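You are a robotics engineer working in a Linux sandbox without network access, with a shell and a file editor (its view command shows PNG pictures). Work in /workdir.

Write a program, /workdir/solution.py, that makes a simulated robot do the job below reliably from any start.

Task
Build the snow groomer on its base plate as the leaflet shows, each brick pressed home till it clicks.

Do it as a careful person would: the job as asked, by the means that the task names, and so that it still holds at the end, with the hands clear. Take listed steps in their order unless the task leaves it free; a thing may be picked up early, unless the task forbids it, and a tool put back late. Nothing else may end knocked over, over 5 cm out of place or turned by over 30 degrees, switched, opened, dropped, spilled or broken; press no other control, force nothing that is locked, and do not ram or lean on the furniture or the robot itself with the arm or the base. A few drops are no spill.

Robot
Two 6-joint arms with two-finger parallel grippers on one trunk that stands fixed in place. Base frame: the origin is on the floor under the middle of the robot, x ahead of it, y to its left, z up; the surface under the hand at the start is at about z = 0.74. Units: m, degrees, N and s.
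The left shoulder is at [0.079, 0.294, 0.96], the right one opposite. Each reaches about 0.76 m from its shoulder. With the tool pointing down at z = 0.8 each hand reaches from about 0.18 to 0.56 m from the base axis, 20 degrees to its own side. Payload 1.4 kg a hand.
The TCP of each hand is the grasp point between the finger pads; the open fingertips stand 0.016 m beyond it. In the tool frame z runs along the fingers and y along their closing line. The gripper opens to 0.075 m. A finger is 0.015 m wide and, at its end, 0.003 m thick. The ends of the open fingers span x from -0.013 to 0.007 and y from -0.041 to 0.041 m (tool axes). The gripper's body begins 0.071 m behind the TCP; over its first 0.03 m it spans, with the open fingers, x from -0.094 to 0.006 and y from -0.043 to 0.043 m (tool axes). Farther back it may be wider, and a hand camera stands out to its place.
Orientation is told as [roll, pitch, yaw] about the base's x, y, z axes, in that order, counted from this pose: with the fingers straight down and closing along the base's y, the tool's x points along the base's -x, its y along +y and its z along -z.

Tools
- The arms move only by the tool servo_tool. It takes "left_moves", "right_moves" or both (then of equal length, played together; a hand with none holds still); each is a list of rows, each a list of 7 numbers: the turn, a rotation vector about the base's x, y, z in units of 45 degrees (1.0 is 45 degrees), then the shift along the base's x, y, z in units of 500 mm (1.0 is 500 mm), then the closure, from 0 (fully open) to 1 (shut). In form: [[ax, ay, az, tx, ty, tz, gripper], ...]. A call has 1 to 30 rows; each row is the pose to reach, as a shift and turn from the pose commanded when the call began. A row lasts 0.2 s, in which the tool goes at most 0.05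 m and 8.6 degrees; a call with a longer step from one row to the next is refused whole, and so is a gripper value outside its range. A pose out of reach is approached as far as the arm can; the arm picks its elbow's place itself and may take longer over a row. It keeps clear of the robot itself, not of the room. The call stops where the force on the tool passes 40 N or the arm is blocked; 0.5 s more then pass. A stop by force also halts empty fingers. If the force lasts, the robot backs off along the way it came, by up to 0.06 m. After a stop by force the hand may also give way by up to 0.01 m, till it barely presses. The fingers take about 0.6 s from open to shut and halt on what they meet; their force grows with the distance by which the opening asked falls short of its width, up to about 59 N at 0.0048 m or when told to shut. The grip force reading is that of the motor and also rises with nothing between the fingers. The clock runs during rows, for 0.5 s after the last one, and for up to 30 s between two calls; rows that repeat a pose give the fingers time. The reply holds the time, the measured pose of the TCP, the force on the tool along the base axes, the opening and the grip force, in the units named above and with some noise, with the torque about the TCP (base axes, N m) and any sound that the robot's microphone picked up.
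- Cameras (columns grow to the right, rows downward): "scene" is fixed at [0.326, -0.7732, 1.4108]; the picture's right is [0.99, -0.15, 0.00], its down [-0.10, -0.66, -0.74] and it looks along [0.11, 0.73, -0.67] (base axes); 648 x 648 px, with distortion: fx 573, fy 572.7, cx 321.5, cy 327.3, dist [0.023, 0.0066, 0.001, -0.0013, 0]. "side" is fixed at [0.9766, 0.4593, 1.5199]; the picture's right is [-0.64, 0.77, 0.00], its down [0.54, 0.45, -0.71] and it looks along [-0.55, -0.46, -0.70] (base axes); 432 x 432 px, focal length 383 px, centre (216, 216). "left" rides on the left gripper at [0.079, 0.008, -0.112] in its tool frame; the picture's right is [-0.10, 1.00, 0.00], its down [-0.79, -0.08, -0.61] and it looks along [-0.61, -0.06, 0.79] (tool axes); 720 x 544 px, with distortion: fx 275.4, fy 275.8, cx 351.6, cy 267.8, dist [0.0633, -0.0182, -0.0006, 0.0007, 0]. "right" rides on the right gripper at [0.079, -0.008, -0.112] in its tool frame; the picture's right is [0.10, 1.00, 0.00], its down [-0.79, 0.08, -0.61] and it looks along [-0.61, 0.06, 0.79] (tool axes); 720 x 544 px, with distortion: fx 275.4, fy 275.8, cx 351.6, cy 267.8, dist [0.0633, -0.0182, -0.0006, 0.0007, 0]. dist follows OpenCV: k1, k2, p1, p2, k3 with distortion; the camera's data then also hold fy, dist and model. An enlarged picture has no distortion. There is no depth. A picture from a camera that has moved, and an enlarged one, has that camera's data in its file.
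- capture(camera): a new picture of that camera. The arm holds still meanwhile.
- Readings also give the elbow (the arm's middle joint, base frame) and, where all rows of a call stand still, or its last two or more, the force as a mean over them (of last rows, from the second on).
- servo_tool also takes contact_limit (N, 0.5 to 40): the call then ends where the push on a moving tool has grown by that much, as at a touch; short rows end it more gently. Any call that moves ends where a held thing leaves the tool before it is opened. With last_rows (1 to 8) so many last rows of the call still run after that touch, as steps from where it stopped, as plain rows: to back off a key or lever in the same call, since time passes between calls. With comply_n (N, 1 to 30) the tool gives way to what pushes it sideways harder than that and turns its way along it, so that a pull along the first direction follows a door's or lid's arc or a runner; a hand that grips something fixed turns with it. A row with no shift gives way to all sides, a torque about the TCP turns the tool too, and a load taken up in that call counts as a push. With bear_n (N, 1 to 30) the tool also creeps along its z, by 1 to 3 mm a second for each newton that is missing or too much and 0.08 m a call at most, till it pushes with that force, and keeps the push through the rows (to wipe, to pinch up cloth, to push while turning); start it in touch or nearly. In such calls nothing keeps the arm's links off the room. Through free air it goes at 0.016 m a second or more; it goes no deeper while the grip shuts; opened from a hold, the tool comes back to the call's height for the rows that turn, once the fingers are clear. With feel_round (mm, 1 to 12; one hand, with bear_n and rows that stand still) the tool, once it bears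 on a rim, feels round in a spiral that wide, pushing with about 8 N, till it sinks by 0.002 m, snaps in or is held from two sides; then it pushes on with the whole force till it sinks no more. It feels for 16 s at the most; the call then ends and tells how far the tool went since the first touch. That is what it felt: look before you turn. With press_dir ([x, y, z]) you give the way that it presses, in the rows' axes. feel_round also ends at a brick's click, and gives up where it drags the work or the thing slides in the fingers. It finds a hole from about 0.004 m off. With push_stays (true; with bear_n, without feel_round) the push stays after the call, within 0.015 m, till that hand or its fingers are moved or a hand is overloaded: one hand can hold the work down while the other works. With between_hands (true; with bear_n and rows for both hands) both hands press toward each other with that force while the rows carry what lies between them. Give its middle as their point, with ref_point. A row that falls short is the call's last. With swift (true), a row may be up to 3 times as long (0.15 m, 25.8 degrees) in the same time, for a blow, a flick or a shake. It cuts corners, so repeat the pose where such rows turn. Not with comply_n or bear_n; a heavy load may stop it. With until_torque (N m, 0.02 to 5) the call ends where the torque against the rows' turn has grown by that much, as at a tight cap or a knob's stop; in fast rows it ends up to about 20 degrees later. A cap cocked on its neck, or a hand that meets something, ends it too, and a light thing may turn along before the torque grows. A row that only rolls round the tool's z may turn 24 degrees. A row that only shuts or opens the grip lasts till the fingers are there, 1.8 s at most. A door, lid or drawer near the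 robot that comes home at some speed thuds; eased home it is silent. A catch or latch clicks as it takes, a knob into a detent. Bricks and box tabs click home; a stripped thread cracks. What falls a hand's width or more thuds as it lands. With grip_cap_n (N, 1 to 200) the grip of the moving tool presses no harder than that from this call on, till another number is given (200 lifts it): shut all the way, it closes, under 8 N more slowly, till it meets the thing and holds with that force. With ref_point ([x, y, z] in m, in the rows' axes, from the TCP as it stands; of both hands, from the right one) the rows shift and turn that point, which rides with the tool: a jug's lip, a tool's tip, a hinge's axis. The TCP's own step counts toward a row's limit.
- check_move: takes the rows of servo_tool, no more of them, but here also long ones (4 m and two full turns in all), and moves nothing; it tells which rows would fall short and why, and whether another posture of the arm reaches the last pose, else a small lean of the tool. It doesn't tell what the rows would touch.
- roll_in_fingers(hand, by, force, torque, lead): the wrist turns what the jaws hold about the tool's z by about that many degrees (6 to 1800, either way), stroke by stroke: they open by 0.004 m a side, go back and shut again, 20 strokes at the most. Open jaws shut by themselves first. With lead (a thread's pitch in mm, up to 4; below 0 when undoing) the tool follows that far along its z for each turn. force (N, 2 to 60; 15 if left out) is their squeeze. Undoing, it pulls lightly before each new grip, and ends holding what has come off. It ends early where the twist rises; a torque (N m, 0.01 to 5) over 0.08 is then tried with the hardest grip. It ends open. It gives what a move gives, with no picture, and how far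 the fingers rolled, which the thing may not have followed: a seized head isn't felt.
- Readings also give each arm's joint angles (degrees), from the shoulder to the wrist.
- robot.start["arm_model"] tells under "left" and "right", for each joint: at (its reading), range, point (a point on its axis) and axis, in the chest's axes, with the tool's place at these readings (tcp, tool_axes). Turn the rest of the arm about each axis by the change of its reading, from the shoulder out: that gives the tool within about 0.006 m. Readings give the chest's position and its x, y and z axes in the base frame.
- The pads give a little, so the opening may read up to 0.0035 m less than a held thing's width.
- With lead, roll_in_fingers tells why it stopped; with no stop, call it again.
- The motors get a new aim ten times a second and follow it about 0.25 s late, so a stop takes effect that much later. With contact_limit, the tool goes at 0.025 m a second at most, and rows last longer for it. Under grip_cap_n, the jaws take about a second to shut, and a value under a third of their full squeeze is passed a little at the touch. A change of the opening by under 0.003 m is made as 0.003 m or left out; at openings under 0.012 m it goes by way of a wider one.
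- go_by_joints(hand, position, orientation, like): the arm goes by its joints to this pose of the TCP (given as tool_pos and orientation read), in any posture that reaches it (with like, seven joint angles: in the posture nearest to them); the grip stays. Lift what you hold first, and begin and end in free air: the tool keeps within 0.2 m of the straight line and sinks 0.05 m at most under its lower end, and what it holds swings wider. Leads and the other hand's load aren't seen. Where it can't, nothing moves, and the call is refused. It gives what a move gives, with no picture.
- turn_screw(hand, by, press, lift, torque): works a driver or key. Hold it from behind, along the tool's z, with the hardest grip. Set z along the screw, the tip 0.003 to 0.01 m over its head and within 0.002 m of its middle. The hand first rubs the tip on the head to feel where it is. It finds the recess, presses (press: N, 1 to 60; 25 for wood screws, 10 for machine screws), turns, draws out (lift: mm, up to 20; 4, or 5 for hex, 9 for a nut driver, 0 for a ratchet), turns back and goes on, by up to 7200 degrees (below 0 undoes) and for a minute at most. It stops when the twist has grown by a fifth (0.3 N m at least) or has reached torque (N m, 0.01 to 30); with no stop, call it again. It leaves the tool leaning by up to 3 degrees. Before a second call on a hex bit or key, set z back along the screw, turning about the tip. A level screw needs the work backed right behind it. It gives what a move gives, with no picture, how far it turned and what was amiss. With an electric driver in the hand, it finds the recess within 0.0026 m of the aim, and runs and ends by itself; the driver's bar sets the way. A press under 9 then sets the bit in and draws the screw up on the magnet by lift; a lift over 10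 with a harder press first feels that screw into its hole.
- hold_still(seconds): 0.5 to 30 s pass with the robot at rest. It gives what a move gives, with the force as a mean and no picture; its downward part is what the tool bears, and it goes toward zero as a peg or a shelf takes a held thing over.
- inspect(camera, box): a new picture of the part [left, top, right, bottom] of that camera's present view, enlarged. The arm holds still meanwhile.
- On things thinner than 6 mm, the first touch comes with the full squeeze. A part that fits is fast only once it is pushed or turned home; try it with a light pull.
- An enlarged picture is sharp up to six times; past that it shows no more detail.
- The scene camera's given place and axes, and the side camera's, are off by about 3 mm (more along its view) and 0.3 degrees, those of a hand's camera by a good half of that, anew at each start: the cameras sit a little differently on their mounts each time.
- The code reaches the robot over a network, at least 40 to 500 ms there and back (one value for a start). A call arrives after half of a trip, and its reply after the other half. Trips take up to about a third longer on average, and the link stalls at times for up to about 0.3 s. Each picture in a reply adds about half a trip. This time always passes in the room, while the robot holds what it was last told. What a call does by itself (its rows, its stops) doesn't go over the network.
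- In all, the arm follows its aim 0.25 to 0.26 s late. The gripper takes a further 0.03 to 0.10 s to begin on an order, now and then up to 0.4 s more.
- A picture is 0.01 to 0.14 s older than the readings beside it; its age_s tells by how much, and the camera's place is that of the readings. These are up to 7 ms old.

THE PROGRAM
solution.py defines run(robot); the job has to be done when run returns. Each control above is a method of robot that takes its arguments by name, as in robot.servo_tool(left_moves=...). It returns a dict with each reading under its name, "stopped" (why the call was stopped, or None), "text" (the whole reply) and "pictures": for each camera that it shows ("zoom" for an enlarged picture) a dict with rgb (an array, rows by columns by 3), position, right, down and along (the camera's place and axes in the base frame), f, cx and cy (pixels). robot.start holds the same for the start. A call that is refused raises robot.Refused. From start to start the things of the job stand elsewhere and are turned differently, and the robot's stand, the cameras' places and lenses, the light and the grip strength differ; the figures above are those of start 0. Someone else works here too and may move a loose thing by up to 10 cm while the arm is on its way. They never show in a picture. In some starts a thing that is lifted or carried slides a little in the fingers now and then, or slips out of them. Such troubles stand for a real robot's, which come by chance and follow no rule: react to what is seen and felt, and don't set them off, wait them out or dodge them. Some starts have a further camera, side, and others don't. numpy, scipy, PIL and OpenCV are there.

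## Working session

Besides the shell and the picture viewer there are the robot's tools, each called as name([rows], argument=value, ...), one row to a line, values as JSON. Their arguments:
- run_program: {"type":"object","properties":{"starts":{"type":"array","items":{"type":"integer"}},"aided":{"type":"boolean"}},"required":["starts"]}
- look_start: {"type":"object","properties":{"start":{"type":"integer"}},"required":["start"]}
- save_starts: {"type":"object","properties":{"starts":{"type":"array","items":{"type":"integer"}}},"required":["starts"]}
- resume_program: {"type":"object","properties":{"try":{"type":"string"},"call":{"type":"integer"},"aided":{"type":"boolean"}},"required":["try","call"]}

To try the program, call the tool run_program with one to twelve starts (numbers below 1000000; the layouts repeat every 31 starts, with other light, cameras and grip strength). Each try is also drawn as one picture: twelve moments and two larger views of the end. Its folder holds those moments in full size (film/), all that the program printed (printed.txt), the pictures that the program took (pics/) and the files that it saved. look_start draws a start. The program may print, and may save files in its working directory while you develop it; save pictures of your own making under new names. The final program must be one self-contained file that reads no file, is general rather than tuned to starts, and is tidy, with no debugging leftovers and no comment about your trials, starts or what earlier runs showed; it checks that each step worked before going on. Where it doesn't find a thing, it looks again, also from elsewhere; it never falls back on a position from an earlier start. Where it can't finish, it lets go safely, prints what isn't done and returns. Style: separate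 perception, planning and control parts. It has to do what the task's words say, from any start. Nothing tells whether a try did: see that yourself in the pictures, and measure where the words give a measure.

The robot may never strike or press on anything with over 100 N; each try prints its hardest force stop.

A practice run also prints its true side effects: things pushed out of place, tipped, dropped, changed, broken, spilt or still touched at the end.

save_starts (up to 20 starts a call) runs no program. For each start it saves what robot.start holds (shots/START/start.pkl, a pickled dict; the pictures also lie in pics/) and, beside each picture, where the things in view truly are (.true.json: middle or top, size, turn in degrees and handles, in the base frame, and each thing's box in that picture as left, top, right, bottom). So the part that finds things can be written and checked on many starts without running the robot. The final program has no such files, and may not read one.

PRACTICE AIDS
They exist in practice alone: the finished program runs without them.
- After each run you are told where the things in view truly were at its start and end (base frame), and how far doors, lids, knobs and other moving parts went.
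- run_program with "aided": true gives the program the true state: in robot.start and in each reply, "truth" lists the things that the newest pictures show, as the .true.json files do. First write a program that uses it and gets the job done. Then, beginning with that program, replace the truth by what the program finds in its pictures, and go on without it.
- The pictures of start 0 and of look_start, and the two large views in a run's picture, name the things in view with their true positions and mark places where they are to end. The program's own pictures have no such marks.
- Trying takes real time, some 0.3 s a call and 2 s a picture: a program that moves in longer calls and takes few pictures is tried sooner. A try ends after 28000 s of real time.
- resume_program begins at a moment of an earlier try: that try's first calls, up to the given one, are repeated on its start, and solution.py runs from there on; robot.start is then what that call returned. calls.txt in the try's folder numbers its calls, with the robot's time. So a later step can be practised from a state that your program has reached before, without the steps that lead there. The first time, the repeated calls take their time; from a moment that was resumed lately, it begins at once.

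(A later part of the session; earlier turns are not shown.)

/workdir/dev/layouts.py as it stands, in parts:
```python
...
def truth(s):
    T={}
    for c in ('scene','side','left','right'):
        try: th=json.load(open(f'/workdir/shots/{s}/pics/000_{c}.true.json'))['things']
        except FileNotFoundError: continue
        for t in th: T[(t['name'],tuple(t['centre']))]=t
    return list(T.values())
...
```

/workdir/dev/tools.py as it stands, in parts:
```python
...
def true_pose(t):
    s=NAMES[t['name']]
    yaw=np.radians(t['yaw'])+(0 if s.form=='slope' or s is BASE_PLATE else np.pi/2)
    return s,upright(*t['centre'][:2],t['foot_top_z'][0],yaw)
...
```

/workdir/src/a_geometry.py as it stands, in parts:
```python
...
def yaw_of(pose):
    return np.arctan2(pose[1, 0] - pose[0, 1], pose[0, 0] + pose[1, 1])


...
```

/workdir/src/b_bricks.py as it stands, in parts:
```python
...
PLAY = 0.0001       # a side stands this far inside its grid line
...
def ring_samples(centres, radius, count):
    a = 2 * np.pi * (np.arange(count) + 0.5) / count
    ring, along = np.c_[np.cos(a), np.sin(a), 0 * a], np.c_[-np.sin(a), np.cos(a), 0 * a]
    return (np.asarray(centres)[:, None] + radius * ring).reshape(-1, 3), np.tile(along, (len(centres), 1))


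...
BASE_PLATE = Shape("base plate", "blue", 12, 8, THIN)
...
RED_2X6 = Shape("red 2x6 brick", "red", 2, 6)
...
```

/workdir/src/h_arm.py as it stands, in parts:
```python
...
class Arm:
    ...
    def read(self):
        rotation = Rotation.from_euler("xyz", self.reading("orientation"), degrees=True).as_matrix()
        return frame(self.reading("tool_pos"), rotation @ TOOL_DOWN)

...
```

```bash
cd /workdir; cat src/a_geometry.py src/b_bricks.py
```

```text
"""Builds the snow groomer of the leaflet on its base plate."""
import itertools
from dataclasses import dataclass, field

import cv2
import numpy as np
from scipy.optimize import least_squares, linear_sum_assignment
from scipy.spatial import ConvexHull
from scipy.spatial.transform import Rotation

# ======================================================================================
# Geometry
# ======================================================================================

UP = np.array([0.0, 0.0, 1.0])
TOOL_DOWN = np.diag([-1.0, 1.0, -1.0])


def unit(v):
    return v / np.maximum(np.linalg.norm(v, axis=-1, keepdims=True), 1e-12)


def wrap(angle, period=2 * np.pi):
    return (angle + period / 2) % period - period / 2


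def frame(position=(0, 0, 0), rotation=None):
    pose = np.eye(4)
    pose[:3, 3] = position
    if rotation is not None:
        pose[:3, :3] = rotation
    return pose


def turn(vector):
    return cv2.Rodrigues(np.asarray(vector, float))[0]


def rotvec(rotation):
    return Rotation.from_matrix(rotation[:3, :3]).as_rotvec()


def twist(v):
    """The pose with shift v[:3] and rotation vector v[3:6]."""
    return frame(v[:3], turn(v[3:6]))


def untwist(pose):
    return np.r_[pose[:3, 3], rotvec(pose)]


def upright(x, y, z, yaw):
    return frame((x, y, z), turn(UP * yaw))


def yaw_of(pose):
    return np.arctan2(pose[1, 0] - pose[0, 1], pose[0, 0] + pose[1, 1])


def tilt_of(pose):
    return np.arccos(np.clip(pose[2, 2], -1, 1))


def inv(pose):
    return frame(-pose[:3, :3].T @ pose[:3, 3], pose[:3, :3].T)


def apply(pose, points):
    return np.asarray(points) @ pose[:3, :3].T + pose[:3, 3]


def shifted(pose, shift):
    return frame(pose[:3, 3] + shift, pose[:3, :3])


def gap(a, b):
    """Distance and angle between two poses."""
    return np.linalg.norm(a[:3, 3] - b[:3, 3]), np.linalg.norm(rotvec(a[:3, :3] @ b[:3, :3].T))


class Kinematics:
    """One arm's joints, from the arm model in the start readings. Angles are in radians."""

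    def __init__(self, model, chest):
        used = [i for i, axis in enumerate(model["axis"]) if np.any(axis)]
        self.used = used
        self.at = np.radians(model["at"])[used]
        self.low, self.high = np.radians(model["range"])[used].T
        self.points = np.array(model["point"])[used] + chest
        self.axes = unit(np.array(model["axis"], float)[used])
        left, _, right = np.linalg.svd(np.array(model["tool_axes"]).T)
        self.tool = frame(np.array(model["tcp"]) + chest, left @ right)
        base, shoulder, elbow, wrist, roll = self.points[:5]
        self.base = base[:2]
        self.shoulder = np.array([np.linalg.norm(shoulder[:2] - base[:2]), shoulder[2]])
        self.upper, self.fore = np.linalg.norm(elbow - shoulder), np.linalg.norm(wrist - elbow)
        centre = roll + self.axes[4] * ((wrist - roll) @ self.axes[4])
        self.drop = np.linalg.norm(centre - wrist)
        self.centre = apply(inv(self.tool), centre)
        self.signs = np.array([self.axes[0, 2], 1, 1, 1,
                               np.sign(self.axes[4, :2] @ (shoulder - base)[:2]),
                               np.sign(self.axes[5] @ self.tool[:3, 2])])
        self.zero = np.zeros(6)
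        self.zero = self.at - self.inverse(self.tool)

    def forward(self, q):
        pose = np.eye(4)
        for point, axis, angle in zip(self.points, self.axes, q - self.at):
            rotation = turn(axis * angle)
            pose = pose @ frame(point - rotation @ point, rotation)
        return pose @ self.tool

    def inverse(self, pose):
        """Joint angles (elbow up) for one pose or a stack of them; NaN where out of reach."""
        x, z = pose[..., :3, 0], pose[..., :3, 2]
        centre = pose[..., :3, :3] @ self.centre + pose[..., :3, 3]
        out = centre[..., :2] - self.base
        azimuth = np.arctan2(out[..., 1], out[..., 0])
        radial = np.stack([np.cos(azimuth), np.sin(azimuth), 0 * azimuth], -1)
        normal = np.cross(UP, radial)
        pitch = np.arctan2((z * radial).sum(-1), z[..., 2]) % (2 * np.pi)
        roll = np.arcsin(np.clip((z * normal).sum(-1), -1, 1))
        back = unit(np.cross(normal, z))
        spin = np.arctan2((np.cross(back, x) * z).sum(-1), (back * x).sum(-1))
        r = np.linalg.norm(out, axis=-1) - self.drop * np.sin(pitch) - self.shoulder[0]
        h = centre[..., 2] - self.drop * np.cos(pitch) - self.shoulder[1]
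        cosine = (r * r + h * h - self.upper ** 2 - self.fore ** 2) / (2 * self.upper * self.fore)
        bend = np.arccos(np.where(abs(cosine) <= 1, cosine, np.nan))
        lean = np.arctan2(r, h) - np.arctan2(self.fore * np.sin(bend), self.upper + self.fore * np.cos(bend))
        return np.stack([azimuth, lean, bend, pitch - lean - bend, roll, spin], -1) * self.signs + self.zero

    def margin(self, pose):
        """How far, in degrees, the pose is from a joint's end or a stretched elbow."""
        q = self.inverse(pose)
        low = self.low.copy()
        low[2] = self.zero[2] + np.radians(16)
        return np.nan_to_num(np.degrees(np.minimum(q - low, self.high - q).min(-1)), nan=-90.0)


# ======================================================================================
# The bricks, the leaflet and the hand
# ======================================================================================

PITCH, BRICK, THIN = 0.016, 0.0192, 0.0064
STUD_HEIGHT, STUD_RADIUS, STUD_BORE = 0.0042, 0.00463, 0.00287
PLAY = 0.0001       # a side stands this far inside its grid line
LIP = 0.0064        # height of the low side of a slope


def hull_planes(points):
    return ConvexHull(points).equations


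def line_samples(a, b, step):
    count = max(2, int(np.linalg.norm(b - a) / step))
    share = (np.arange(count)[:, None] + 0.5) / count
    return a + share * (b - a), np.tile(unit(b - a), (count, 1))


def ring_samples(centres, radius, count):
    a = 2 * np.pi * (np.arange(count) + 0.5) / count
    ring, along = np.c_[np.cos(a), np.sin(a), 0 * a], np.c_[-np.sin(a), np.cos(a), 0 * a]
    return (np.asarray(centres)[:, None] + radius * ring).reshape(-1, 3), np.tile(along, (len(centres), 1))


class Shape:
    """A kind of brick. Its origin is the middle of its underside; a slope falls toward +x."""

    def __init__(self, name, colour, nx, ny, height=BRICK, form="box"):
        self.name, self.colour, self.height, self.form = name, colour, height, form
        self.half = np.array([nx, ny]) * PITCH / 2 - PLAY
        self.radius = self.half[0] if form == "round" else np.linalg.norm(self.half)
        self.period = 2 * np.pi if form == "slope" else np.pi / 2 if nx == ny else np.pi
        self.spins = form == "round" and nx == 1
        self.studs = np.array([[(i - (nx - 1) / 2) * PITCH, (j - (ny - 1) / 2) * PITCH, height]
                               for i in range(1 if form == "slope" else nx) for j in range(ny)])
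        hx, hy = self.half
        if form == "round":
            self.corners = ring_samples([[0, 0, 0], [0, 0, height]], hx, 24)[0]
            body = [ring_samples([[0, 0, z]], hx, 16 * nx + 12) for z in (0, height)]
        else:
            section = [(-hx, 0), (hx, 0), (hx, height), (-hx, height)]
            if form == "slope":
                section[2:3] = [(hx, LIP), (0, height)]
            ends = np.array([[[x, y, z] for x, z in section] for y in (-hy, hy)])
            self.corners = ends.reshape(-1, 3)
            edges = list(zip(*ends)) + [(end[i - 1], end[i]) for end in ends for i in range(len(end))]
            body = [line_samples(a, b, 0.002) for a, b in edges]
        self.planes = hull_planes(self.corners)
        tops = self.studs + UP * STUD_HEIGHT
        rings = [ring_samples(tops, STUD_RADIUS, 12), ring_samples(tops, STUD_BORE, 12),
                 ring_samples(self.studs, STUD_RADIUS, 12)]
        self.points = np.vstack([p for p, _ in body + rings])
        self.tangents = np.vstack([t for _, t in body + rings])
        self.on_body = np.arange(len(self.points)) < sum(len(p) for p, _ in body)
        self.outline = np.vstack([self.corners, ring_samples(tops, STUD_RADIUS, 8)[0]])

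    def __repr__(self):
        return self.name


BASE_PLATE = Shape("base plate", "blue", 12, 8, THIN)
GREY_2X4 = Shape("grey 2x4 brick", "grey", 2, 4)
BLACK_2X4 = Shape("black 2x4 brick", "black", 2, 4)
WHITE_2X4 = Shape("white 2x4 brick", "white", 2, 4)
RED_2X6 = Shape("red 2x6 brick", "red", 2, 6)
RED_PLATE = Shape("red 2x4 plate", "red", 2, 4, THIN)
YELLOW_1X2 = Shape("yellow 1x2 brick", "yellow", 1, 2)
YELLOW_SLOPE = Shape("yellow 2x4 slope", "yellow", 2, 4, form="slope")
RED_SLOPE = Shape("red 2x4 slope", "red", 2, 4, form="slope")
BLACK_SLOPE = Shape("black 2x2 slope", "black", 2, 2, form="slope")
GREY_ROUND = Shape("grey round brick", "grey", 1, 1, form="round")
ORANGE_ROUND = Shape("orange round brick", "orange", 2, 2, form="round")


@dataclass(eq=False)
class Seat:
    """Where the leaflet puts a brick: its middle in studs from the plate's corner stud."""
    step: int
    shape: Shape
    u: float
    v: float
    level: float
    turned: float = 0

    @property
    def pose(self):
        return upright((self.u - 5.5) * PITCH, (self.v - 3.5) * PITCH, THIN + self.level * BRICK,
                       np.radians(self.turned))


LEAFLET = [
    Seat(2, GREY_2X4, 0.5, 3.5, 0), Seat(2, YELLOW_SLOPE, 10.5, 3.5, 0),
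    Seat(3, BLACK_SLOPE, 7.5, 1.5, 0), Seat(3, BLACK_SLOPE, 7.5, 5.5, 0),
    Seat(4, BLACK_2X4, 4.5, 1.5, 0, 90), Seat(4, BLACK_2X4, 4.5, 5.5, 0, 90),
    Seat(5, RED_2X6, 5.5, 3.5, 1), Seat(5, YELLOW_1X2, 7, 1.5, 1), Seat(5, YELLOW_1X2, 7, 5.5, 1),
    Seat(6, RED_2X6, 3.5, 3.5, 1),
    Seat(7, WHITE_2X4, 5.5, 3.5, 2),
    Seat(8, RED_PLATE, 5.5, 3.5, 3), Seat(8, RED_SLOPE, 3.5, 3.5, 2, 180),
    Seat(9, GREY_ROUND, 4, 2, 3), Seat(9, ORANGE_ROUND, 5.5, 3.5, 3 + THIN / BRICK),
]

OPEN = 0.075
TIP = 0.016         # the fingertips' place along the tool's z
# Sections of a finger, from its tip up: z, least x, greatest x, thickness (tool frame).
FINGER = np.array([[TIP, -0.0055, 0.007, 0.0025], [-0.012, -0.030, 0.007, 0.0067],
                   [-0.033, -0.052, 0.008, 0.016], [-0.060, -0.097, 0.009, 0.028]])


def finger_blocks(opening, grown=0.0):
    """Corner points of the convex pieces of both fingers."""
    return [np.array([[x, side * (opening / 2 + y), z + grown] for z, x0, x1, thick in FINGER[i:i + 2]
                      for x in (x0 - grown, x1 + grown) for y in (-grown / 2, thick + grown)])
            for side in (-1, 1) for i in range(len(FINGER) - 1)]
```

```bash
cd /workdir; cat src/c_vision.py src/e_calib.py src/h_arm.py
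```

```text
# ======================================================================================
# Perception: fitting known shapes to pictures
# ======================================================================================

def camera_pose(picture):
    left, _, right = np.linalg.svd(np.c_[picture["right"], picture["down"], picture["along"]])
    return frame(picture["position"], left @ right)


class View:
    """An undistorted picture. `pose` is the camera's place in the frame that things are given in."""

    def __init__(self, picture):
        self.rgb = np.asarray(picture["rgb"], np.uint8)
        self.f = np.array([picture["f"], picture.get("fy", picture["f"])], float)
        self.c = np.array([picture["cx"], picture["cy"]], float)
        self.size = np.array(self.rgb.shape[1::-1])
        self.valid = np.ones(self.rgb.shape[:2], np.uint8)
        if np.any(picture.get("dist", 0)):
            matrix = np.array([[self.f[0], 0, self.c[0]], [0, self.f[1], self.c[1]], [0, 0, 1]])
            maps = cv2.initUndistortRectifyMap(matrix, np.array(picture["dist"], float), None, matrix,
                                               tuple(self.size), cv2.CV_32FC1)
            self.rgb = cv2.remap(self.rgb, *maps, cv2.INTER_CUBIC, borderMode=cv2.BORDER_REPLICATE)
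            self.valid = cv2.remap(self.valid, *maps, cv2.INTER_NEAREST)
        self.pose = self.told = camera_pose(picture)
        self.log = cv2.GaussianBlur(np.log(self.rgb.astype(np.float32) + 12), (0, 0), 0.8)
        self.blockers = []      # convex things that ride with the camera, as planes in its frame
        self._fields = {}

    @property
    def eye(self):
        return self.pose[:3, 3]

    def pixels(self, local):
        return local[..., :2] / np.maximum(local[..., 2:], 1e-3) * self.f + self.c

    def project(self, points):
        return self.pixels(apply(inv(self.pose), points))

    def onto_level(self, pixels, z):
        rays = np.concatenate([(pixels - self.c) / self.f, np.ones_like(pixels[..., :1])], -1) @ self.pose[:3, :3].T
        return self.eye + rays * (z - self.eye[2]) / np.minimum(rays[..., 2:], -1e-6)

    def inside(self, pixels, border=3):
        return ((pixels >= border) & (pixels < self.size - 1 - border)).all(-1)

    def at(self, image, pixels):
        column, row = np.moveaxis(np.clip(pixels + 0.5, 0, self.size - 1).astype(int), -1, 0)
        return image[row, column]

    def scale(self, point):
        """Pixels to a metre at that point."""
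        return self.f[0] / max(apply(inv(self.pose), point)[2], 0.03)

    def edge_field(self, blur):
        """Edge directions as doubled-angle vectors of length up to 1, whatever the contrast."""
        blur = max(0.5, round(2 * blur) / 2)
        if blur not in self._fields:
            gx, gy = cv2.Sobel(self.log, -1, 1, 0) / 8, cv2.Sobel(self.log, -1, 0, 1) / 8
            power = (gx * gx + gy * gy).sum(2)
            weight = 1 / (power + 0.015 ** 2 + 3 * np.median(power))
            doubled = np.dstack([(gx * gx - gy * gy).sum(2) * weight, 2 * (gx * gy).sum(2) * weight])
            doubled = cv2.GaussianBlur(doubled, (0, 0), blur) * max(1, blur / 1.5) ** 0.7
            doubled[[0, -1]] = doubled[:, [0, -1]] = 0
            self._fields[blur] = doubled
        return self._fields[blur]


def behind_planes(planes, points, eye):
    """Which points a convex body hides from the eye."""
    height = points @ planes[:, :3].T + planes[:, 3] + 0.00005
    rate = (eye - points) @ planes[:, :3].T
    rate[abs(rate) < 1e-9] = 1e-9
    reach = -height / rate
    enter = np.where(rate < 0, reach, 0).max(1).clip(0)
    return enter < np.where(rate > 0, reach, 1).min(1).clip(None, 1)


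def behind_studs(studs, points, eye):
    """Which points the studs on one top face hide from the eye."""
    hidden = np.zeros(len(points), bool)
    ray = eye - points
    rise = np.where(abs(ray[:, 2]) < 1e-9, 1e-9, ray[:, 2])
    ends = np.sort((studs[0, 2] + np.array([0, STUD_HEIGHT - 0.0001]) - points[:, 2:]) / rise[:, None]).clip(0, 1)
    low = np.flatnonzero(ends[:, 1] > ends[:, 0])
    flat, offset = ray[low, None, :2], studs[None, :, :2] - points[low, None, :2]
    share = ((offset * flat).sum(2) / ((flat * flat).sum(2) + 1e-12)).clip(ends[low, :1], ends[low, 1:])
    hidden[low] = (((offset - share[..., None] * flat) ** 2).sum(2) < (STUD_RADIUS - 0.0002) ** 2).any(1)
    return hidden


def hidden_by(view, points, others):
    """Which points lie behind the other things, given as (shape, pose), or behind the hand."""
    hidden = np.zeros(len(points), bool)
    for shape, pose in others:
        local, eye = apply(inv(pose), points), apply(inv(pose), view.eye)
        hidden |= behind_planes(shape.planes, local, eye) | behind_studs(shape.studs, local, eye)
    local = apply(inv(view.pose), points)
    for planes in view.blockers:
        hidden |= behind_planes(planes, local, np.zeros(3))
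    return hidden


class Edges:
    """The edge points of a rigid group of shapes that show in a view when it stands near `pose`."""

    def __init__(self, view, parts, pose, others=(), border=3):
        points, tangents, on_body, owner = [], [], [], []
        for index, (shape, place) in enumerate(parts):
            p, t, b = shape.points, shape.tangents, shape.on_body
            if shape.form == "round":
                eye = apply(inv(pose @ place), view.eye)
                side = unit(np.cross(UP, eye)) * shape.radius * 1.01
                for foot in (side, -side):
                    more, along = line_samples(foot, foot + UP * shape.height, 0.0015)
                    p, t, b = np.r_[p, more], np.r_[t, along], np.r_[b, np.ones(len(more), bool)]
            points.append(apply(place, p))
            tangents.append(t @ place[:3, :3].T)
            on_body.append(b)
            owner.append(np.full(len(p), index))
        points, tangents, on_body, owner = map(np.concatenate, (points, tangents, on_body, owner))
        world = apply(pose, points)
        seen = view.inside(view.project(world), border)
        seen[seen] = ~hidden_by(view, world[seen], [(s, pose @ p) for s, p in parts] + list(others))
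        self.view = view
        self.points, self.tangents, self.on_body, self.owner = points[seen], tangents[seen], on_body[seen], owner[seen]

    def __len__(self):
        return len(self.points)

    def _project(self, poses, pick=slice(None)):
        """Pixels and unit normals of the points, and the points in the camera's frame."""
        to_camera = inv(self.view.pose) @ poses
        rotation = np.swapaxes(to_camera[..., :3, :3], -1, -2)
        local = self.points[pick] @ rotation + to_camera[..., None, :3, 3]
        along = self.tangents[pick] @ rotation
        along = unit(along[..., :2] * local[..., 2:] - local[..., :2] * along[..., 2:])
        return self.view.pixels(local), along[..., ::-1] * [-1, 1], local

    def agreement(self, poses, blur=1.0, pick=slice(None)):
        """For each point, how well the picture's edge direction agrees with it (-1 to 1)."""
        pixels, normal, _ = self._project(poses, pick)
        doubled = self.view.at(self.view.edge_field(blur), pixels)
        nx, ny = normal[..., 0], normal[..., 1]
        return doubled[..., 0] * (nx * nx - ny * ny) + doubled[..., 1] * 2 * nx * ny

    def score(self, poses, blur=1.0, most=None):
        """Mean agreement for one pose or a stack; outlines and studs count alike."""
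        poses = np.asarray(poses)
        if poses.ndim == 3 and len(poses) > 1000:
            return np.concatenate([self.score(poses[i:i + 1000], blur, most) for i in range(0, len(poses), 1000)])
        total = np.zeros(poses.shape[:-2])
        for group in (np.flatnonzero(self.on_body), np.flatnonzero(~self.on_body)):
            if most and len(group) > most // 2:
                group = np.random.default_rng(0).choice(group, most // 2, replace=False)
            if len(group):
                total = total + self.agreement(poses, blur, group).sum(-1) / max(len(group), 12) / 2
        return total

    def equations(self, pose, reach):
        """Offsets to the strongest edges within `reach` pixels, and their slopes by a twist of the pose."""
        pixels, normal, local = self._project(pose)
        steps = np.arange(-reach - 1, reach + 1.01, 0.5)
        probe = (pixels[:, None] + normal[:, None] * steps[:, None]).astype(np.float32)
        profile = cv2.remap(self.view.log, probe[..., 0], probe[..., 1], cv2.INTER_CUBIC,
                            borderMode=cv2.BORDER_REPLICATE)
        slope = np.linalg.norm(profile[:, 2:] - profile[:, :-2], axis=2)
        middle = slope[:, 1:-1]
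        peaks = (middle >= slope[:, :-2]) & (middle > slope[:, 2:])
        merit = peaks * np.sqrt(middle) * np.exp(-0.5 * (steps[2:-2] / reach) ** 2)
        best, rows = merit.argmax(1), np.arange(len(self))
        a, b, c = slope[rows, best], slope[rows, best + 1], slope[rows, best + 2]
        offset = steps[2:-2][best] + (0.25 * (a - c) / np.minimum(a - 2 * b + c, -1e-9)).clip(-0.25, 0.25)
        weight = peaks[rows, best] * b * b / (b * b + 0.04 ** 2)
        flat = normal * self.view.f / local[:, 2:]
        by_shift = np.c_[flat, -(flat * local[:, :2]).sum(1) / local[:, 2]] @ (inv(self.view.pose) @ pose)[:3, :3]
        return np.c_[by_shift, np.cross(self.points, by_shift)], offset, weight


def refine(views, parts, pose, leeway, others=(), reaches=(4, 3, 2, 1.5, 1.5), prior=None):
    """Moves the pose till the edges fit; `leeway` holds six standard deviations in its own axes."""
    prior, stiffness = pose if prior is None else prior, np.diag(1 / np.square(leeway))
    edges = [e for e in (Edges(view, parts, pose, others) for view in views) if len(e) > 5]
    for reach in reaches if edges else ():
        slopes, offset, weight = map(np.concatenate, zip(*(e.equations(pose, reach) for e in edges)))
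        pull, step = stiffness @ untwist(inv(pose) @ prior), np.zeros(6)
        for width in (reach, reach / 2, reach / 3):
            weighted = slopes.T * (weight / (1 + ((offset - slopes @ step) / width) ** 2) ** 2)
            step = np.linalg.solve(weighted @ slopes + stiffness, weighted @ offset + pull)
        pose = pose @ twist(step)
    return pose


def match(view, parts, pose, others=()):
    edges = Edges(view, parts, pose, others)
    return float(edges.score(pose)) if len(edges) else 0.0


def pose_grid(pose, spans, steps):
    """All poses within the spans (three shifts, three turns, own axes) round a pose."""
    axes = [np.arange(-int(span / step + 0.5), int(span / step + 0.5) + 1) * step if span else [0.0]
            for span, step in zip(spans, steps)]
    offsets = np.stack(np.meshgrid(*axes, indexing="ij"), -1).reshape(-1, 6)
    moves = np.tile(np.eye(4), (len(offsets), 1, 1))
    moves[:, :3, :3], moves[:, :3, 3] = Rotation.from_rotvec(offsets[:, 3:]).as_matrix(), offsets[:, :3]
    return pose @ moves


def search(view, parts, pose, spans, leeway, others=(), step=0.0015, tries=4):
    """The best-fitting pose within the spans round a guess, and its score."""
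    edges = Edges(view, parts, pose, others)
    if len(edges) < 10:
        return pose, 0.0
    extent = max(np.sqrt(edges.points.var(0).sum()) * 1.2, 0.008)
    grid = pose_grid(pose, spans, [step] * 3 + [step / extent] * 3)
    blur = 0.55 * step * view.scale(pose[:3, 3])
    scores = edges.score(grid, blur, most=300)
    found = []
    for _ in range(tries):
        best = grid[scores.argmax()]
        reach = max(2.5, 1.5 * blur)
        fitted = refine([view], parts, best, leeway, others, (reach, reach, 0.7 * reach, 2, 1.5))
        found.append((fitted, match(view, parts, fitted, others)))
        apart = np.linalg.norm(grid[:, :3, 3] - best[:3, 3], axis=1) + extent * np.linalg.norm(
            grid[:, :3, :3] - best[:3, :3], axis=(1, 2)) / np.sqrt(2)
        scores[apart < 2.5 * step] = -np.inf
        if not np.isfinite(scores.max()):
            break
    return max(found, key=lambda f: f[1])


def alone(shape):
    return [(shape, np.eye(4))]


FREE = np.array([0.01, 0.01, 0.01, 0.1, 0.1, 0.1])
ON_TABLE = np.array([0.01, 0.01, 0.002, 0.005, 0.005, 0.2])


# ======================================================================================
# Perception: where the hands truly are
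# ======================================================================================

class ArmErrors:
    """How a hand and its camera differ from the motor readings: joint offsets, sag and camera mount."""

    SPREAD = np.r_[np.radians([1.5, 2, 2.5, 3.5, 2.5, 2.5]), np.radians([1.5, 1.5, 1.5]), [0.002] * 3, [0.003] * 3]

    def __init__(self, kinematics, mount):
        self.kinematics, self.mount = kinematics, mount
        self.values = np.zeros(len(self.SPREAD))

    def correction(self, q, values=None):
        """Takes the read tool pose at these joint angles to the true one."""
        values = self.values if values is None else values
        upper, fore, hand = np.sin(np.cumsum((q - self.kinematics.zero)[1:4]))
        sag = np.r_[0, values[6:9] * [upper + 0.6 * fore - 1.2, fore - 0.9, hand], 0, 0]
        return self.kinematics.forward(q + values[:6] + sag) @ inv(self.kinematics.forward(q))

    def true_mount(self, values=None):
        return self.mount @ twist((self.values if values is None else values)[9:])


@dataclass
class Sighting:
    """The base plate's pose in a hand camera's frame, with the arm's readings at that moment."""
    errors: ArmErrors
    q: np.ndarray
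    read: np.ndarray
    plate: np.ndarray


def calibrate(sightings, plate, plate_spread, tips=()):
    """Fits the arms' errors so that all sightings show one level plate; returns the plate's pose."""
    arms = list({id(s.errors): s.errors for s in sightings}.values())
    size = len(ArmErrors.SPREAD)

    def plate_pose(x):
        return shifted(plate, x[:3]) @ upright(0, 0, 0, x[3])

    def misfit(x):
        values = {id(arm): x[4 + i * size:4 + (i + 1) * size] for i, arm in enumerate(arms)}
        terms = [x[:4] / plate_spread] + [v / ArmErrors.SPREAD for v in values.values()]
        for s in sightings:
            v = values[id(s.errors)]
            tool = s.errors.correction(s.q, v) @ s.read
            seen = tool @ s.errors.true_mount(v) @ s.plate
            shift = 0.0005 + 0.003 * np.linalg.norm(s.plate[:3, 3])
            terms.append(untwist(inv(plate_pose(x)) @ seen) / np.r_[[shift] * 3, [0.003] * 3])
            terms.append((tool - s.read)[:3, 3] / 0.015)
        for errors, seen in tips:
            terms.append((apply(errors.true_mount(values[id(errors)]), seen) - [0, 0, TIP]) / 0.0003)
        return np.concatenate(terms)

    start = np.concatenate([np.zeros(4)] + [arm.values for arm in arms])
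    x = least_squares(misfit, start, x_scale=0.003, loss="soft_l1", f_scale=2.0, max_nfev=25).x
    for i, arm in enumerate(arms):
        arm.values = x[4 + i * size:4 + (i + 1) * size]
    return plate_pose(x)


# ======================================================================================
# Control: moving and looking with one arm
# ======================================================================================

class Link:
    """Passes calls to the robot and keeps its newest readings."""

    def __init__(self, robot):
        self.robot, self.readings = robot, dict(robot.start)

    def call(self, name, **arguments):
        reply = getattr(self.robot, name)(**arguments)
        self.readings.update(reply)
        return reply

    def picture(self, camera, box=None):
        if box is None:
            return self.call("capture", camera=camera)["pictures"][camera]
        return self.call("inspect", camera=camera, box=[int(round(b)) for b in box])["pictures"]["zoom"]


def zoom_box(view, points, least, most_zoom=5.5):
    """A box of the view's proportions round these points, no smaller than `least` pixels across."""
    pixels = view.project(points).clip(0, view.size)
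    low, high = pixels.min(0), pixels.max(0)
    share = np.clip(max(((high - low) / view.size).max(), least / view.size[0]), 1 / most_zoom, 1)
    half = view.size * share / 2
    middle = np.clip((low + high) / 2, half, view.size - half)
    return np.r_[middle - half, middle + half]


class Arm:
    """One arm. Poses given to it and told by it are true ones, as far as its errors are known."""

    ROW_SHIFT, ROW_TURN = 0.04, np.radians(7.5)

    def __init__(self, link, name):
        self.link, self.name = link, name
        start = link.readings
        self.kinematics = Kinematics(start["arm_model"][name], np.array(start["chest position"]))
        self.lens = View(start["pictures"][name])
        self.errors = ArmErrors(self.kinematics, inv(self.read) @ self.lens.told)
        self.closure = 0.0

    def __repr__(self):
        return self.name + " hand"

    def reading(self, what):
        return self.link.readings[f"{self.name}_{what}"]

    @property
    def read(self):
        rotation = Rotation.from_euler("xyz", self.reading("orientation"), degrees=True).as_matrix()
        return frame(self.reading("tool_pos"), rotation @ TOOL_DOWN)

    @property
    def q(self):
        return np.radians(self.reading("joint angles"))[self.kinematics.used]

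    @property
    def opening(self):
        return float(self.reading("opening"))

    @property
    def force(self):
        return np.array(self.reading("contact_force"))

    @property
    def pose(self):
        return self.errors.correction(self.q) @ self.read

    def as_read(self, pose):
        """What the readings will tell when the hand truly has this pose."""
        q = self.q
        for _ in range(3):
            read = inv(self.errors.correction(q)) @ pose
            solved = self.kinematics.inverse(read)
            q = q if np.isnan(solved).any() else solved
        return read

    def play(self, reads, **options):
        """Sends a list of read poses as the rows of one call."""
        now = self.read
        rows = [[*(np.degrees(rotvec(p[:3, :3] @ now[:3, :3].T)) / 45), *((p - now)[:3, 3] / 0.5), self.closure]
                for p in reads]
        return self.link.call("servo_tool", **{self.name + "_moves": np.array(rows).tolist()}, **options)

    def line(self, start, goal, row_shift=ROW_SHIFT):
        distance, angle = gap(start, goal)
        count = int(np.ceil(max(distance / row_shift, angle / self.ROW_TURN, 1e-9)))
        shift, rotation = (goal - start)[:3, 3], rotvec(goal[:3, :3] @ start[:3, :3].T)
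        return [frame(start[:3, 3] + shift * k / count, turn(rotation * k / count) @ start[:3, :3])
                for k in range(1, count + 1)]

    def move(self, goal, row_shift=ROW_SHIFT, **options):
        """Goes straight to a pose near by."""
        return self.play(self.line(self.read, self.as_read(goal), row_shift), **options)

    def settle(self, goal, within=0.0008, tries=3):
        for _ in range(tries):
            distance, angle = gap(self.pose, goal)
            if distance < within and angle < np.radians(0.5):
                break
            self.move(goal)

    def grip(self, opening, **options):
        self.closure = float(np.clip(1 - opening / OPEN, 0, 1))
        return self.play([self.read], **options)

    def look(self, points=None, least=0):
        """A picture from the hand's camera, enlarged round the points if any are given."""
        self.lens.pose = self.pose @ self.errors.true_mount()
        view = View(self.link.picture(self.name, None if points is None else zoom_box(self.lens, points, least)))
        view.q, view.read = self.q, view.told @ inv(self.errors.mount)
        view.tool = self.errors.correction(view.q) @ view.read
        view.pose = view.tool @ self.errors.true_mount()
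        to_camera = inv(self.errors.true_mount())
        view.blockers = [hull_planes(apply(to_camera, block)) for block in finger_blocks(self.opening, 0.001)]
        return view
```

```bash
cd /workdir; cat dev/build.sh dev/tools.py dev/load.py dev/layouts.py dev/replay.py exp/common.py exp/e2.py
```

```text
#!/bin/bash
# usage: build.sh [extra files...]   (src + extras -> solution.py)
cd /workdir; cat src/*.py "$@" > solution.py; python3 -m py_compile solution.py
# dev-only helpers, appended to experiments
import pickle
NAMES={'light blue base plate':BASE_PLATE,'yellow two-by-four sloped brick':YELLOW_SLOPE,'grey two-by-four brick':GREY_2X4,'black two-by-two sloped brick':BLACK_SLOPE,'black two-by-four brick':BLACK_2X4,'red two-by-six brick':RED_2X6,'yellow one-by-two brick':YELLOW_1X2,'white two-by-four brick':WHITE_2X4,'red two-by-four sloped brick':RED_SLOPE,'red two-by-four building plate':RED_PLATE,'orange round brick':ORANGE_ROUND,'grey round brick':GREY_ROUND}
def true_pose(t):
    s=NAMES[t['name']]
    yaw=np.radians(t['yaw'])+(0 if s.form=='slope' or s is BASE_PLATE else np.pi/2)
    return s,upright(*t['centre'][:2],t['foot_top_z'][0],yaw)
def overlay(view,items,others=(),k=2,crop=None):
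    im=cv2.resize(view.rgb[:,:,::-1],None,fx=k,fy=k,interpolation=cv2.INTER_CUBIC)
    im=(255*(im/255.)**.7).astype(np.uint8);allp=[]
    for i,(parts,pose) in enumerate(items):
        oth=list(others)+[(s,p2@p) for j,(pp,p2) in enumerate(items) if j!=i for s,p in pp]
        e=Edges(view,parts,pose,oth)
        u=(view.project(apply(pose,e.points))+.5)*k-.5;allp.append(u)
        for x in u: cv2.circle(im,tuple(np.round(x*8).astype(int)),6,[(0,255,0),(255,0,255),(0,255,255)][i%3],-1,cv2.LINE_AA,3)
    if crop is not None and len(allp[-1]):
        c=allp[-1].mean(0).astype(int);im=cv2.getRectSubPix(im,crop,(float(c[0]),float(c[1])))
    return im
def fmt(T): return np.r_[T[:3,3]*1e3,np.degrees(rotvec(T))].round(2).tolist()
LOG=[]
_call=Link.call
def _logged(self,name,**a):
    r=_call(self,name,**a)
    extra=[x for x in r['text'].split('\n') if not x.startswith(('left_','right_','chest','time_s','right joints','left joints','taken','stops so far','stopped in')) and 'has an f, cx' not in x]
    if extra or r['stopped']: print('   [%d]'%(len(LOG)+1),(r['stopped'] or '').split('hand): ')[-1].split('; the comm')[0],*extra)
    LOG.append((name,a,{k:v for k,v in r.items()}))
    return r
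Link.call=_logged
def save_log(): pickle.dump(LOG,open('log.pkl','wb'))
def tool_pose(p,yaw,pitch=0,roll=0): return frame(p,Rotation.from_euler('xyz',[roll,pitch,yaw],degrees=True).as_matrix()@TOOL_DOWN)
def truths(link):
    t=link.readings['truth'];t=t['things'] if isinstance(t,dict) else t
    return [true_pose(x) for x in t]
import glob as _g
for _f in sorted(_g.glob('/workdir/src/*.py'))+['/workdir/dev/tools.py']:
    exec(compile(open(_f).read(),_f,'exec'))
np.set_printoptions(suppress=True,linewidth=200)
import pickle,json,numpy as np,cv2
def truth(s):
    T={}
    for c in ('scene','side','left','right'):
        try: th=json.load(open(f'/workdir/shots/{s}/pics/000_{c}.true.json'))['things']
        except FileNotFoundError: continue
        for t in th: T[(t['name'],tuple(t['centre']))]=t
    return list(T.values())
def start(s): return pickle.load(open(f'/workdir/shots/{s}/start.pkl','rb'))
if __name__=='__main__':
    for s in range(31):
        T=truth(s);d=start(s)
        P=np.array([t['centre'][:2] for t in T[1:]]) if 'base' in T[0]['name'] else None
        B=[t for t in T if 'base' not in t['name']];pl=[t for t in T if 'base' in t['name']][0]
        P=np.array([t['centre'][:2] for t in B])
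        dl=np.hypot(P[:,0]-.06,P[:,1]-.3);dr=np.hypot(P[:,0]-.06,P[:,1]+.3)
        m=np.minimum(dl,dr);c=pl['centre']
        D=np.linalg.norm(P[:,None]-P[None],axis=2)+np.eye(15)
        print(s,'plate L %.2f R %.2f'%(np.hypot(c[0]-.06,c[1]-.3),np.hypot(c[0]-.06,c[1]+.3)),'far',np.sort(m)[::-1][:5].round(2),'near %.2f'%m.min(),'x %.2f..%.2f y %.2f..%.2f'%(P[:,0].min(),P[:,0].max(),P[:,1].min(),P[:,1].max()),'mind %.3f'%D.min(), 'f',d['pictures']['left']['f'],d['pictures']['left']['rgb'].shape[:2],np.round(d['left_tool_pos'],2),np.round(d['right_tool_pos'],2))
import pickle,json
class Replay:
    class Refused(Exception): pass
    def __init__(s,run,start=None):
        s.log=pickle.load(open(run+'/log.pkl','rb'));s.i=0
        if s.log[0][0]=='start': s.start=s.log[0][2];s.log=s.log[1:]
        else:
            s.start=pickle.load(open(f'/workdir/shots/{start}/start.pkl','rb'))
            import sys;sys.path.insert(0,'/workdir/dev');import layouts
            s.start['truth']=json.load(open(f'/workdir/shots/{start}/pics/000_scene.true.json'))['things']
            s.start['truth']=s.log[0][2].get('truth') or s.start['truth']
    def __getattr__(s,name):
        def f(**k):
            n,a,r=s.log[s.i];s.i+=1
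            assert n==name,(s.i,n,name)
            return r
        return f
class X:
    def __init__(s,robot,h='right'):
        s.link=Link(robot);s.arms={n:Arm(s.link,n) for n in('left','right')};s.a=s.arms[h]
        s.T=truths(s.link);s.plate=[p for k,p in s.T if k is BASE_PLATE][0];s.parts=alone(BASE_PLATE);s.k=0
    def fit_plate(s,v,span,others=()):
        P,sc=search(v,s.parts,s.plate,[span,span,0,0,0,span*3],FREE,others,step=.002)
        R=[(P,sc)]
        if span>.006:
            for d in[(1,0),(-1,0),(0,1),(0,-1),(1,1),(-1,-1),(1,-1),(-1,1)]:
                Q=P@upright(d[0]*PITCH,d[1]*PITCH,0,0);Q=refine([v],s.parts,Q,FREE,others);R.append((Q,match(v,s.parts,Q,others)))
        return max(R,key=lambda x:x[1])
    def calib(s):
        a=s.a;c=s.plate[:3,3];S=[]
        for off,yaw,p,r in[((0,0,.13),20,0,0),((.03,0,.09),20,-20,0),((0,0,.08),-60,0,0),((0,0,.08),20,0,10),((0,0,.08),100,0,0)]:
            a.move(tool_pose(c+off,yaw,p,r));v=a.look(apply(s.plate,BASE_PLATE.corners)[:],300)
            P,sc=s.fit_plate(v,.02);S.append(Sighting(a.errors,v.q,v.read,inv(v.pose)@P));0
            Q=calibrate(S,s.plate,[.0005,.0005,.0003,.008])
        s.plate=Q;print(np.degrees(a.errors.values[:9]).round(2),(a.errors.values[9:]*1e3).round(1))
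    def pick(s,shape,P,grasp,opening,force=200):
        """grasp = tool pose in brick frame"""
        a=s.a;a.closure=1-opening/OPEN
        a.move(shifted(a.pose,[0,0,max(0,.86-a.pose[2,3])]));a.move(shifted(P@grasp,[0,0,.09]));a.move(shifted(P@grasp,[0,0,.035]))
        v=a.look(apply(P,shape.outline*1.6),160)
        Q,sc=search(v,alone(shape),P,[.01,.01,0,0,0,.1],ON_TABLE);print('pick',shape,round(sc,2),fmt(inv(P)@Q),'free',fmt(inv(Q)@refine([v],alone(shape),Q,FREE)))
        s.save(overlay(v,[(alone(shape),Q)],k=1))
        G=Q@grasp;a.settle(shifted(G,[0,0,.035]));a.move(G,.012);a.settle(G);0
        a.grip(0,grip_cap_n=force);0
        s.held=inv(a.pose)@Q;s.shape=shape
        a.move(shifted(G,[0,0,.05]),.02);s.inhand()
    def inhand(s,v=None):
        a=s.a;v=v or a.look(apply(a.pose@s.held,s.shape.outline*1.3),140)
        Q,sc=search(v,alone(s.shape),v.tool@s.held,[.003,.003,.003,.04,.04,0],FREE*[1,1,1,.3,.3,.3],step=.0015)
        H=inv(v.tool)@Q;print(' inhand',round(sc,2),fmt(inv(s.held)@H));s.held=H;s.save(overlay(v,[(alone(s.shape),Q)],k=1))
    def save(s,im): cv2.imwrite('dbg%02d.png'%s.k,im);s.k+=1
    def measure(s,seat,tag='',save=False):
        a=s.a;v=a.look(apply(a.pose,np.array([[.07,.06,.02],[.07,-.06,.02],[-.03,0,.02]])),330)
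        B=refine([v],alone(s.shape),v.tool@s.held,FREE*.2)
        P,sc=s.fit_plate(v,.005,[(s.shape,B)]);moved=fmt(inv(s.plate)@P);s.plate=P
        E=inv(P@seat)@B
        if not getattr(s,'quiet',0): print('  m',tag,np.round(fmt(E),1).tolist(),'sc %.2f %.2f'%(sc,match(v,alone(s.shape),B)),'plate',np.round(moved,1)[[0,1,2,5]].tolist(),'slip',np.round(fmt(inv(v.tool@s.held)@B),1).tolist(),'F',a.force)
        s.held=inv(v.tool)@B
        if save:s.save(overlay(v,[(s.parts,P),(alone(s.shape),B)],k=1))
        return E
    def over(s,seat,h,off=np.eye(4)): return s.plate@seat@upright(0,0,h,0)@off@inv(s.held)
    def align(s,seat,h=.008,off=np.eye(4),n=4):
        a=s.a;a.move(shifted(a.pose,[0,0,max(0,.87-a.pose[2,3])]));a.move(s.over(seat,.06));a.move(s.over(seat,.02));s.measure(seat,'hover')
        for i in range(n):
            a.move(s.over(seat,h,off));E=inv(upright(0,0,h,0)@off)@s.measure(seat,'align',i==0)
            if np.linalg.norm(E[:2,3])<.0005:break
def grasp_of(z,yaw=0,pitch=0,x=0,y=0):
    """fingertip centre at (x,y,z) of the brick"""
    G=tool_pose((x,y,z),yaw,pitch);return G@frame((0,0,-TIP))
def run(robot):
    x=X(robot);a=x.a
    x.arms['left'].move(tool_pose([.25,.45,.98],0))
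    x.calib()
    spots=[(u,v) for u in(1.5,5.5,9.5) for v in(1.5,5.5)]
    offs=[0,.001,.002,.0005,.0015,0];n=0
    for shape,P in x.T:
        if shape in(BASE_PLATE,RED_2X6,RED_PLATE) or not spots: continue
        opts=[]
        for y in(0,180)+((90,-90) if shape.form=='box' and shape is not YELLOW_1X2 else()):
            for p in(0,-12,-24):
                g=grasp_of(.009,y,p,x=-.005*(shape.form=='slope'))
                for sp in spots:
                    for t in(90,270):
                        odd=.5*(shape in(YELLOW_1X2,GREY_ROUND))
                        S=Seat(0,shape,sp[0]+.5*(shape is GREY_ROUND),sp[1]+odd,0,t).pose
                        m=min(a.kinematics.margin(shifted(T@g,[0,0,z])) for T in(P,x.plate@S) for z in(0,.09))
                        opts.append((min(m,15)+p*.1,g,sp,S,y,p))
        m,g,sp,seat,y,p=max(opts,key=lambda o:o[0])
        if m<5: continue
        spots.remove(sp);print('=====',shape,y,p,'offset',offs[n])
        w=2*shape.half[1 if y%180==0 else 0]
        x.pick(shape,P,g,min(OPEN,w+.02))
        d=g[:3,1]*offs[n];n+=1
        x.quiet=True;x.align(seat,.009,off=frame(d));x.quiet=False
        r=a.play([shifted(a.read,[0,0,-.009])],contact_limit=3);x.measure(seat,'touch')
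        for f in(6,12,18,24,30):
            r=a.play([a.read]*10,bear_n=f);x.measure(seat,'bear%d'%f)
            if 'click' in r['text']:break
        else:
            r=a.play([a.read]*5,bear_n=30,feel_round=3);x.measure(seat,'feel',True)
        a.play([shifted(a.read,[0,0,max(0,a.force[2])/1500])])
        a.grip(min(OPEN,w+.008));a.move(shifted(a.pose,[0,0,.04]));x.parts.append((shape,seat))
    save_log()
```

```bash
cd /workdir
python3 - <<'E'
import re
s=open('src/b_bricks.py').read()
s=s.replace("0.0042, 0.00463, 0.00287","0.0042, 0.00463, 0.00292").replace("PLAY = 0.0001       # a side stands this far inside its grid line","PLAY = 0.00025      # a side stands this far inside its grid line, and its lower edge as far up").replace("LIP = 0.0064 ","LIP = 0.0069 ")
s=s.replace("ring_samples([[0, 0, 0], [0, 0, height]], hx, 24)","ring_samples([[0, 0, PLAY], [0, 0, height]], hx, 24)").replace("for z in (0, height)]","for z in (PLAY, height)]").replace("[(-hx, 0), (hx, 0), (hx, height)","[(-hx, PLAY), (hx, PLAY), (hx, height)")
open('src/b_bricks.py','w').write(s)
E
cat > /tmp/l.py <<'E'
exec(open('/workdir/dev/load.py').read())
import sys;sys.path.insert(0,'/workdir/dev');import layouts
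for s in range(31):
    T=[true_pose(t) for t in layouts.truth(s)]
    d=lambda p:np.hypot(p[0,3]-.06,p[1,3]+.3)
    pl=[p for k,p in T if k is BASE_PLATE][0]
    print(s,'plate (%.2f %.2f) %4.0f R%.2f'%(pl[0,3],pl[1,3],np.degrees(yaw_of(pl)),d(pl)),'2x6',[round(d(p),2) for k,p in T if k is RED_2X6],'n<.5:',sum(d(p)<.5 for k,p in T if k is not BASE_PLATE),'nleft',sum(p[1,3]>0 for k,p in T if k is not BASE_PLATE))
E
python3 /tmp/l.py; cat exp/t4.py | head -30
```

```text
0 plate (0.55 -0.02) -160 R0.56 2x6 [np.float64(0.84), np.float64(0.35)] n<.5: 6 nleft 8
1 plate (0.45 -0.01)    5 R0.48 2x6 [np.float64(0.88), np.float64(0.36)] n<.5: 3 nleft 7
2 plate (0.58 -0.10)   24 R0.56 2x6 [np.float64(0.55), np.float64(0.41)] n<.5: 8 nleft 6
3 plate (0.43 -0.12)  111 R0.42 2x6 [np.float64(0.78), np.float64(0.57)] n<.5: 5 nleft 7
4 plate (0.53 -0.10)   92 R0.51 2x6 [np.float64(0.85), np.float64(0.58)] n<.5: 6 nleft 6
5 plate (0.49 -0.12)   94 R0.47 2x6 [np.float64(0.63), np.float64(0.29)] n<.5: 6 nleft 7
6 plate (0.50 -0.12)   -6 R0.48 2x6 [np.float64(0.73), np.float64(0.46)] n<.5: 6 nleft 7
7 plate (0.62 -0.02)   21 R0.63 2x6 [np.float64(0.77), np.float64(0.5)] n<.5: 5 nleft 7
8 plate (0.60 -0.05) -100 R0.59 2x6 [np.float64(0.73), np.float64(0.52)] n<.5: 5 nleft 8
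9 plate (0.57 -0.11)   98 R0.54 2x6 [np.float64(0.77), np.float64(0.45)] n<.5: 7 nleft 7
10 plate (0.50 0.10)    5 R0.60 2x6 [np.float64(0.86), np.float64(0.46)] n<.5: 6 nleft 5
11 plate (0.47 0.05) -137 R0.54 2x6 [np.float64(0.76), np.float64(0.35)] n<.5: 4 nleft 8
12 plate (0.55 -0.20)   29 R0.50 2x6 [np.float64(0.66), np.float64(0.4)] n<.5: 8 nleft 6
13 plate (0.54 -0.02)  -87 R0.55 2x6 [np.float64(0.86), np.float64(0.4)] n<.5: 5 nleft 10
14 plate (0.49 -0.05)   96 R0.49 2x6 [np.float64(0.82), np.float64(0.64)] n<.5: 5 nleft 9
15 plate (0.55 -0.21) -179 R0.50 2x6 [np.float64(0.73), np.float64(0.33)] n<.5: 10 nleft 5
16 plate (0.57 -0.23)   -9 R0.52 2x6 [np.float64(0.79), np.float64(0.44)] n<.5: 5 nleft 5
17 plate (0.56 -0.03)  179 R0.57 2x6 [np.float64(0.75), np.float64(0.6)] n<.5: 6 nleft 7
18 plate (0.49 -0.02)  177 R0.52 2x6 [np.float64(0.89), np.float64(0.54)] n<.5: 5 nleft 7
19 plate (0.63 -0.19)   -1 R0.58 2x6 [np.float64(0.55), np.float64(0.38)] n<.5: 6 nleft 7
20 plate (0.48 -0.02)   90 R0.50 2x6 [np.float64(0.8), np.float64(0.38)] n<.5: 5 nleft 7
21 plate (0.57 -0.01)  163 R0.58 2x6 [np.float64(0.75), np.float64(0.46)] n<.5: 7 nleft 6
22 plate (0.48 -0.07)  -91 R0.48 2x6 [np.float64(0.77), np.float64(0.36)] n<.5: 6 nleft 8
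23 plate (0.62 -0.04)  -12 R0.62 2x6 [np.float64(0.73), np.float64(0.54)] n<.5: 6 nleft 7
24 plate (0.59 -0.04)  -24 R0.59 2x6 [np.float64(0.88), np.float64(0.45)] n<.5: 4 nleft 8
25 plate (0.54 -0.11)  162 R0.51 2x6 [np.float64(0.63), np.float64(0.3)] n<.5: 5 nleft 7
26 plate (0.44 -0.09)   -5 R0.44 2x6 [np.float64(0.84), np.float64(0.45)] n<.5: 6 nleft 7
27 plate (0.62 -0.00)   94 R0.64 2x6 [np.float64(0.74), np.float64(0.41)] n<.5: 6 nleft 8
28 plate (0.60 -0.06)  -92 R0.59 2x6 [np.float64(0.79), np.float64(0.55)] n<.5: 4 nleft 9
29 plate (0.62 -0.04) -151 R0.62 2x6 [np.float64(0.89), np.float64(0.49)] n<.5: 5 nleft 7
30 plate (0.57 -0.23)   32 R0.52 2x6 [np.float64(0.7), np.float64(0.59)] n<.5: 4 nleft 7
exec(open('dev/load.py').read())
data=pickle.load(open('exp/dimdata.pkl','rb'))
SH={s.name:s for s in NAMES.values()}
ims=[]
for p,bl,name,C in data:
    v=View(p);v.blockers=bl;s=SH[name]
    C=refine([v],alone(s),C,FREE)
    e=Edges(v,alone(s),C);P=e.points;b=e.on_body
    # parameter displacement fields
    D=[]
    if s.form=='round': D.append(unit(P*[1,1,0])*b[:,None])
    else: D.append(np.c_[np.sign(P[:,0])*(abs(abs(P[:,0])-s.half[0])<1e-6),np.sign(P[:,1])*(abs(abs(P[:,1])-s.half[1])<1e-6),0*P[:,0]]*b[:,None])
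    D.append(np.outer(b&(abs(P[:,2])<1e-6),[0,0,-1]))
    cen=s.studs[np.argmin(np.linalg.norm(P[:,None,:2]-s.studs[None,:,:2],axis=2),1)];rad=(P-cen)*[1,1,0];rr=np.linalg.norm(rad,axis=1);rad=unit(rad);top=P[:,2]>s.height+.002
    D+= [rad*(~b&top&(rr>.004))[:,None],rad*(~b&top&(rr<.004))[:,None],rad*(~b&~top)[:,None],np.outer(~b&top,UP),np.outer(b&(abs(P[:,2]-LIP)<1e-6)&(s.form=='slope'),UP)]
    J,off,w=e.equations(C,5);A=np.c_[J,np.array([(J[:,:3]*d).sum(1) for d in D]).T]
    x=np.zeros(A.shape[1])
    for wd in(4,3,2,1.5,1.2,1):
        W=A.T*(w/(1+((off-A@x)/wd)**2)**2);x=np.linalg.solve(W@A+np.eye(len(x))*1/.001**2*np.r_[[.01]*3,[1e-4]*3,[1]*7],W@off)
    print('%-18s'%name,'px/mm %.1f'%(v.scale(C[:3,3])/1e3),'half,height,rtop,bore,rbase,studh,lip',(x[6:]*1e3).round(2),'depth',((C[:3,:3]@x[:3])[2]*1e3).round(2))
    if len(data)>6 and v.scale(C[:3,3])>8000: ims.append(overlay(v,[(alone(s),C)],k=1,crop=(480,360)))
cv2.imwrite('view/a.png',np.vstack([np.hstack(ims[i:i+3]) for i in range(0,len(ims)-2,3)]))
```

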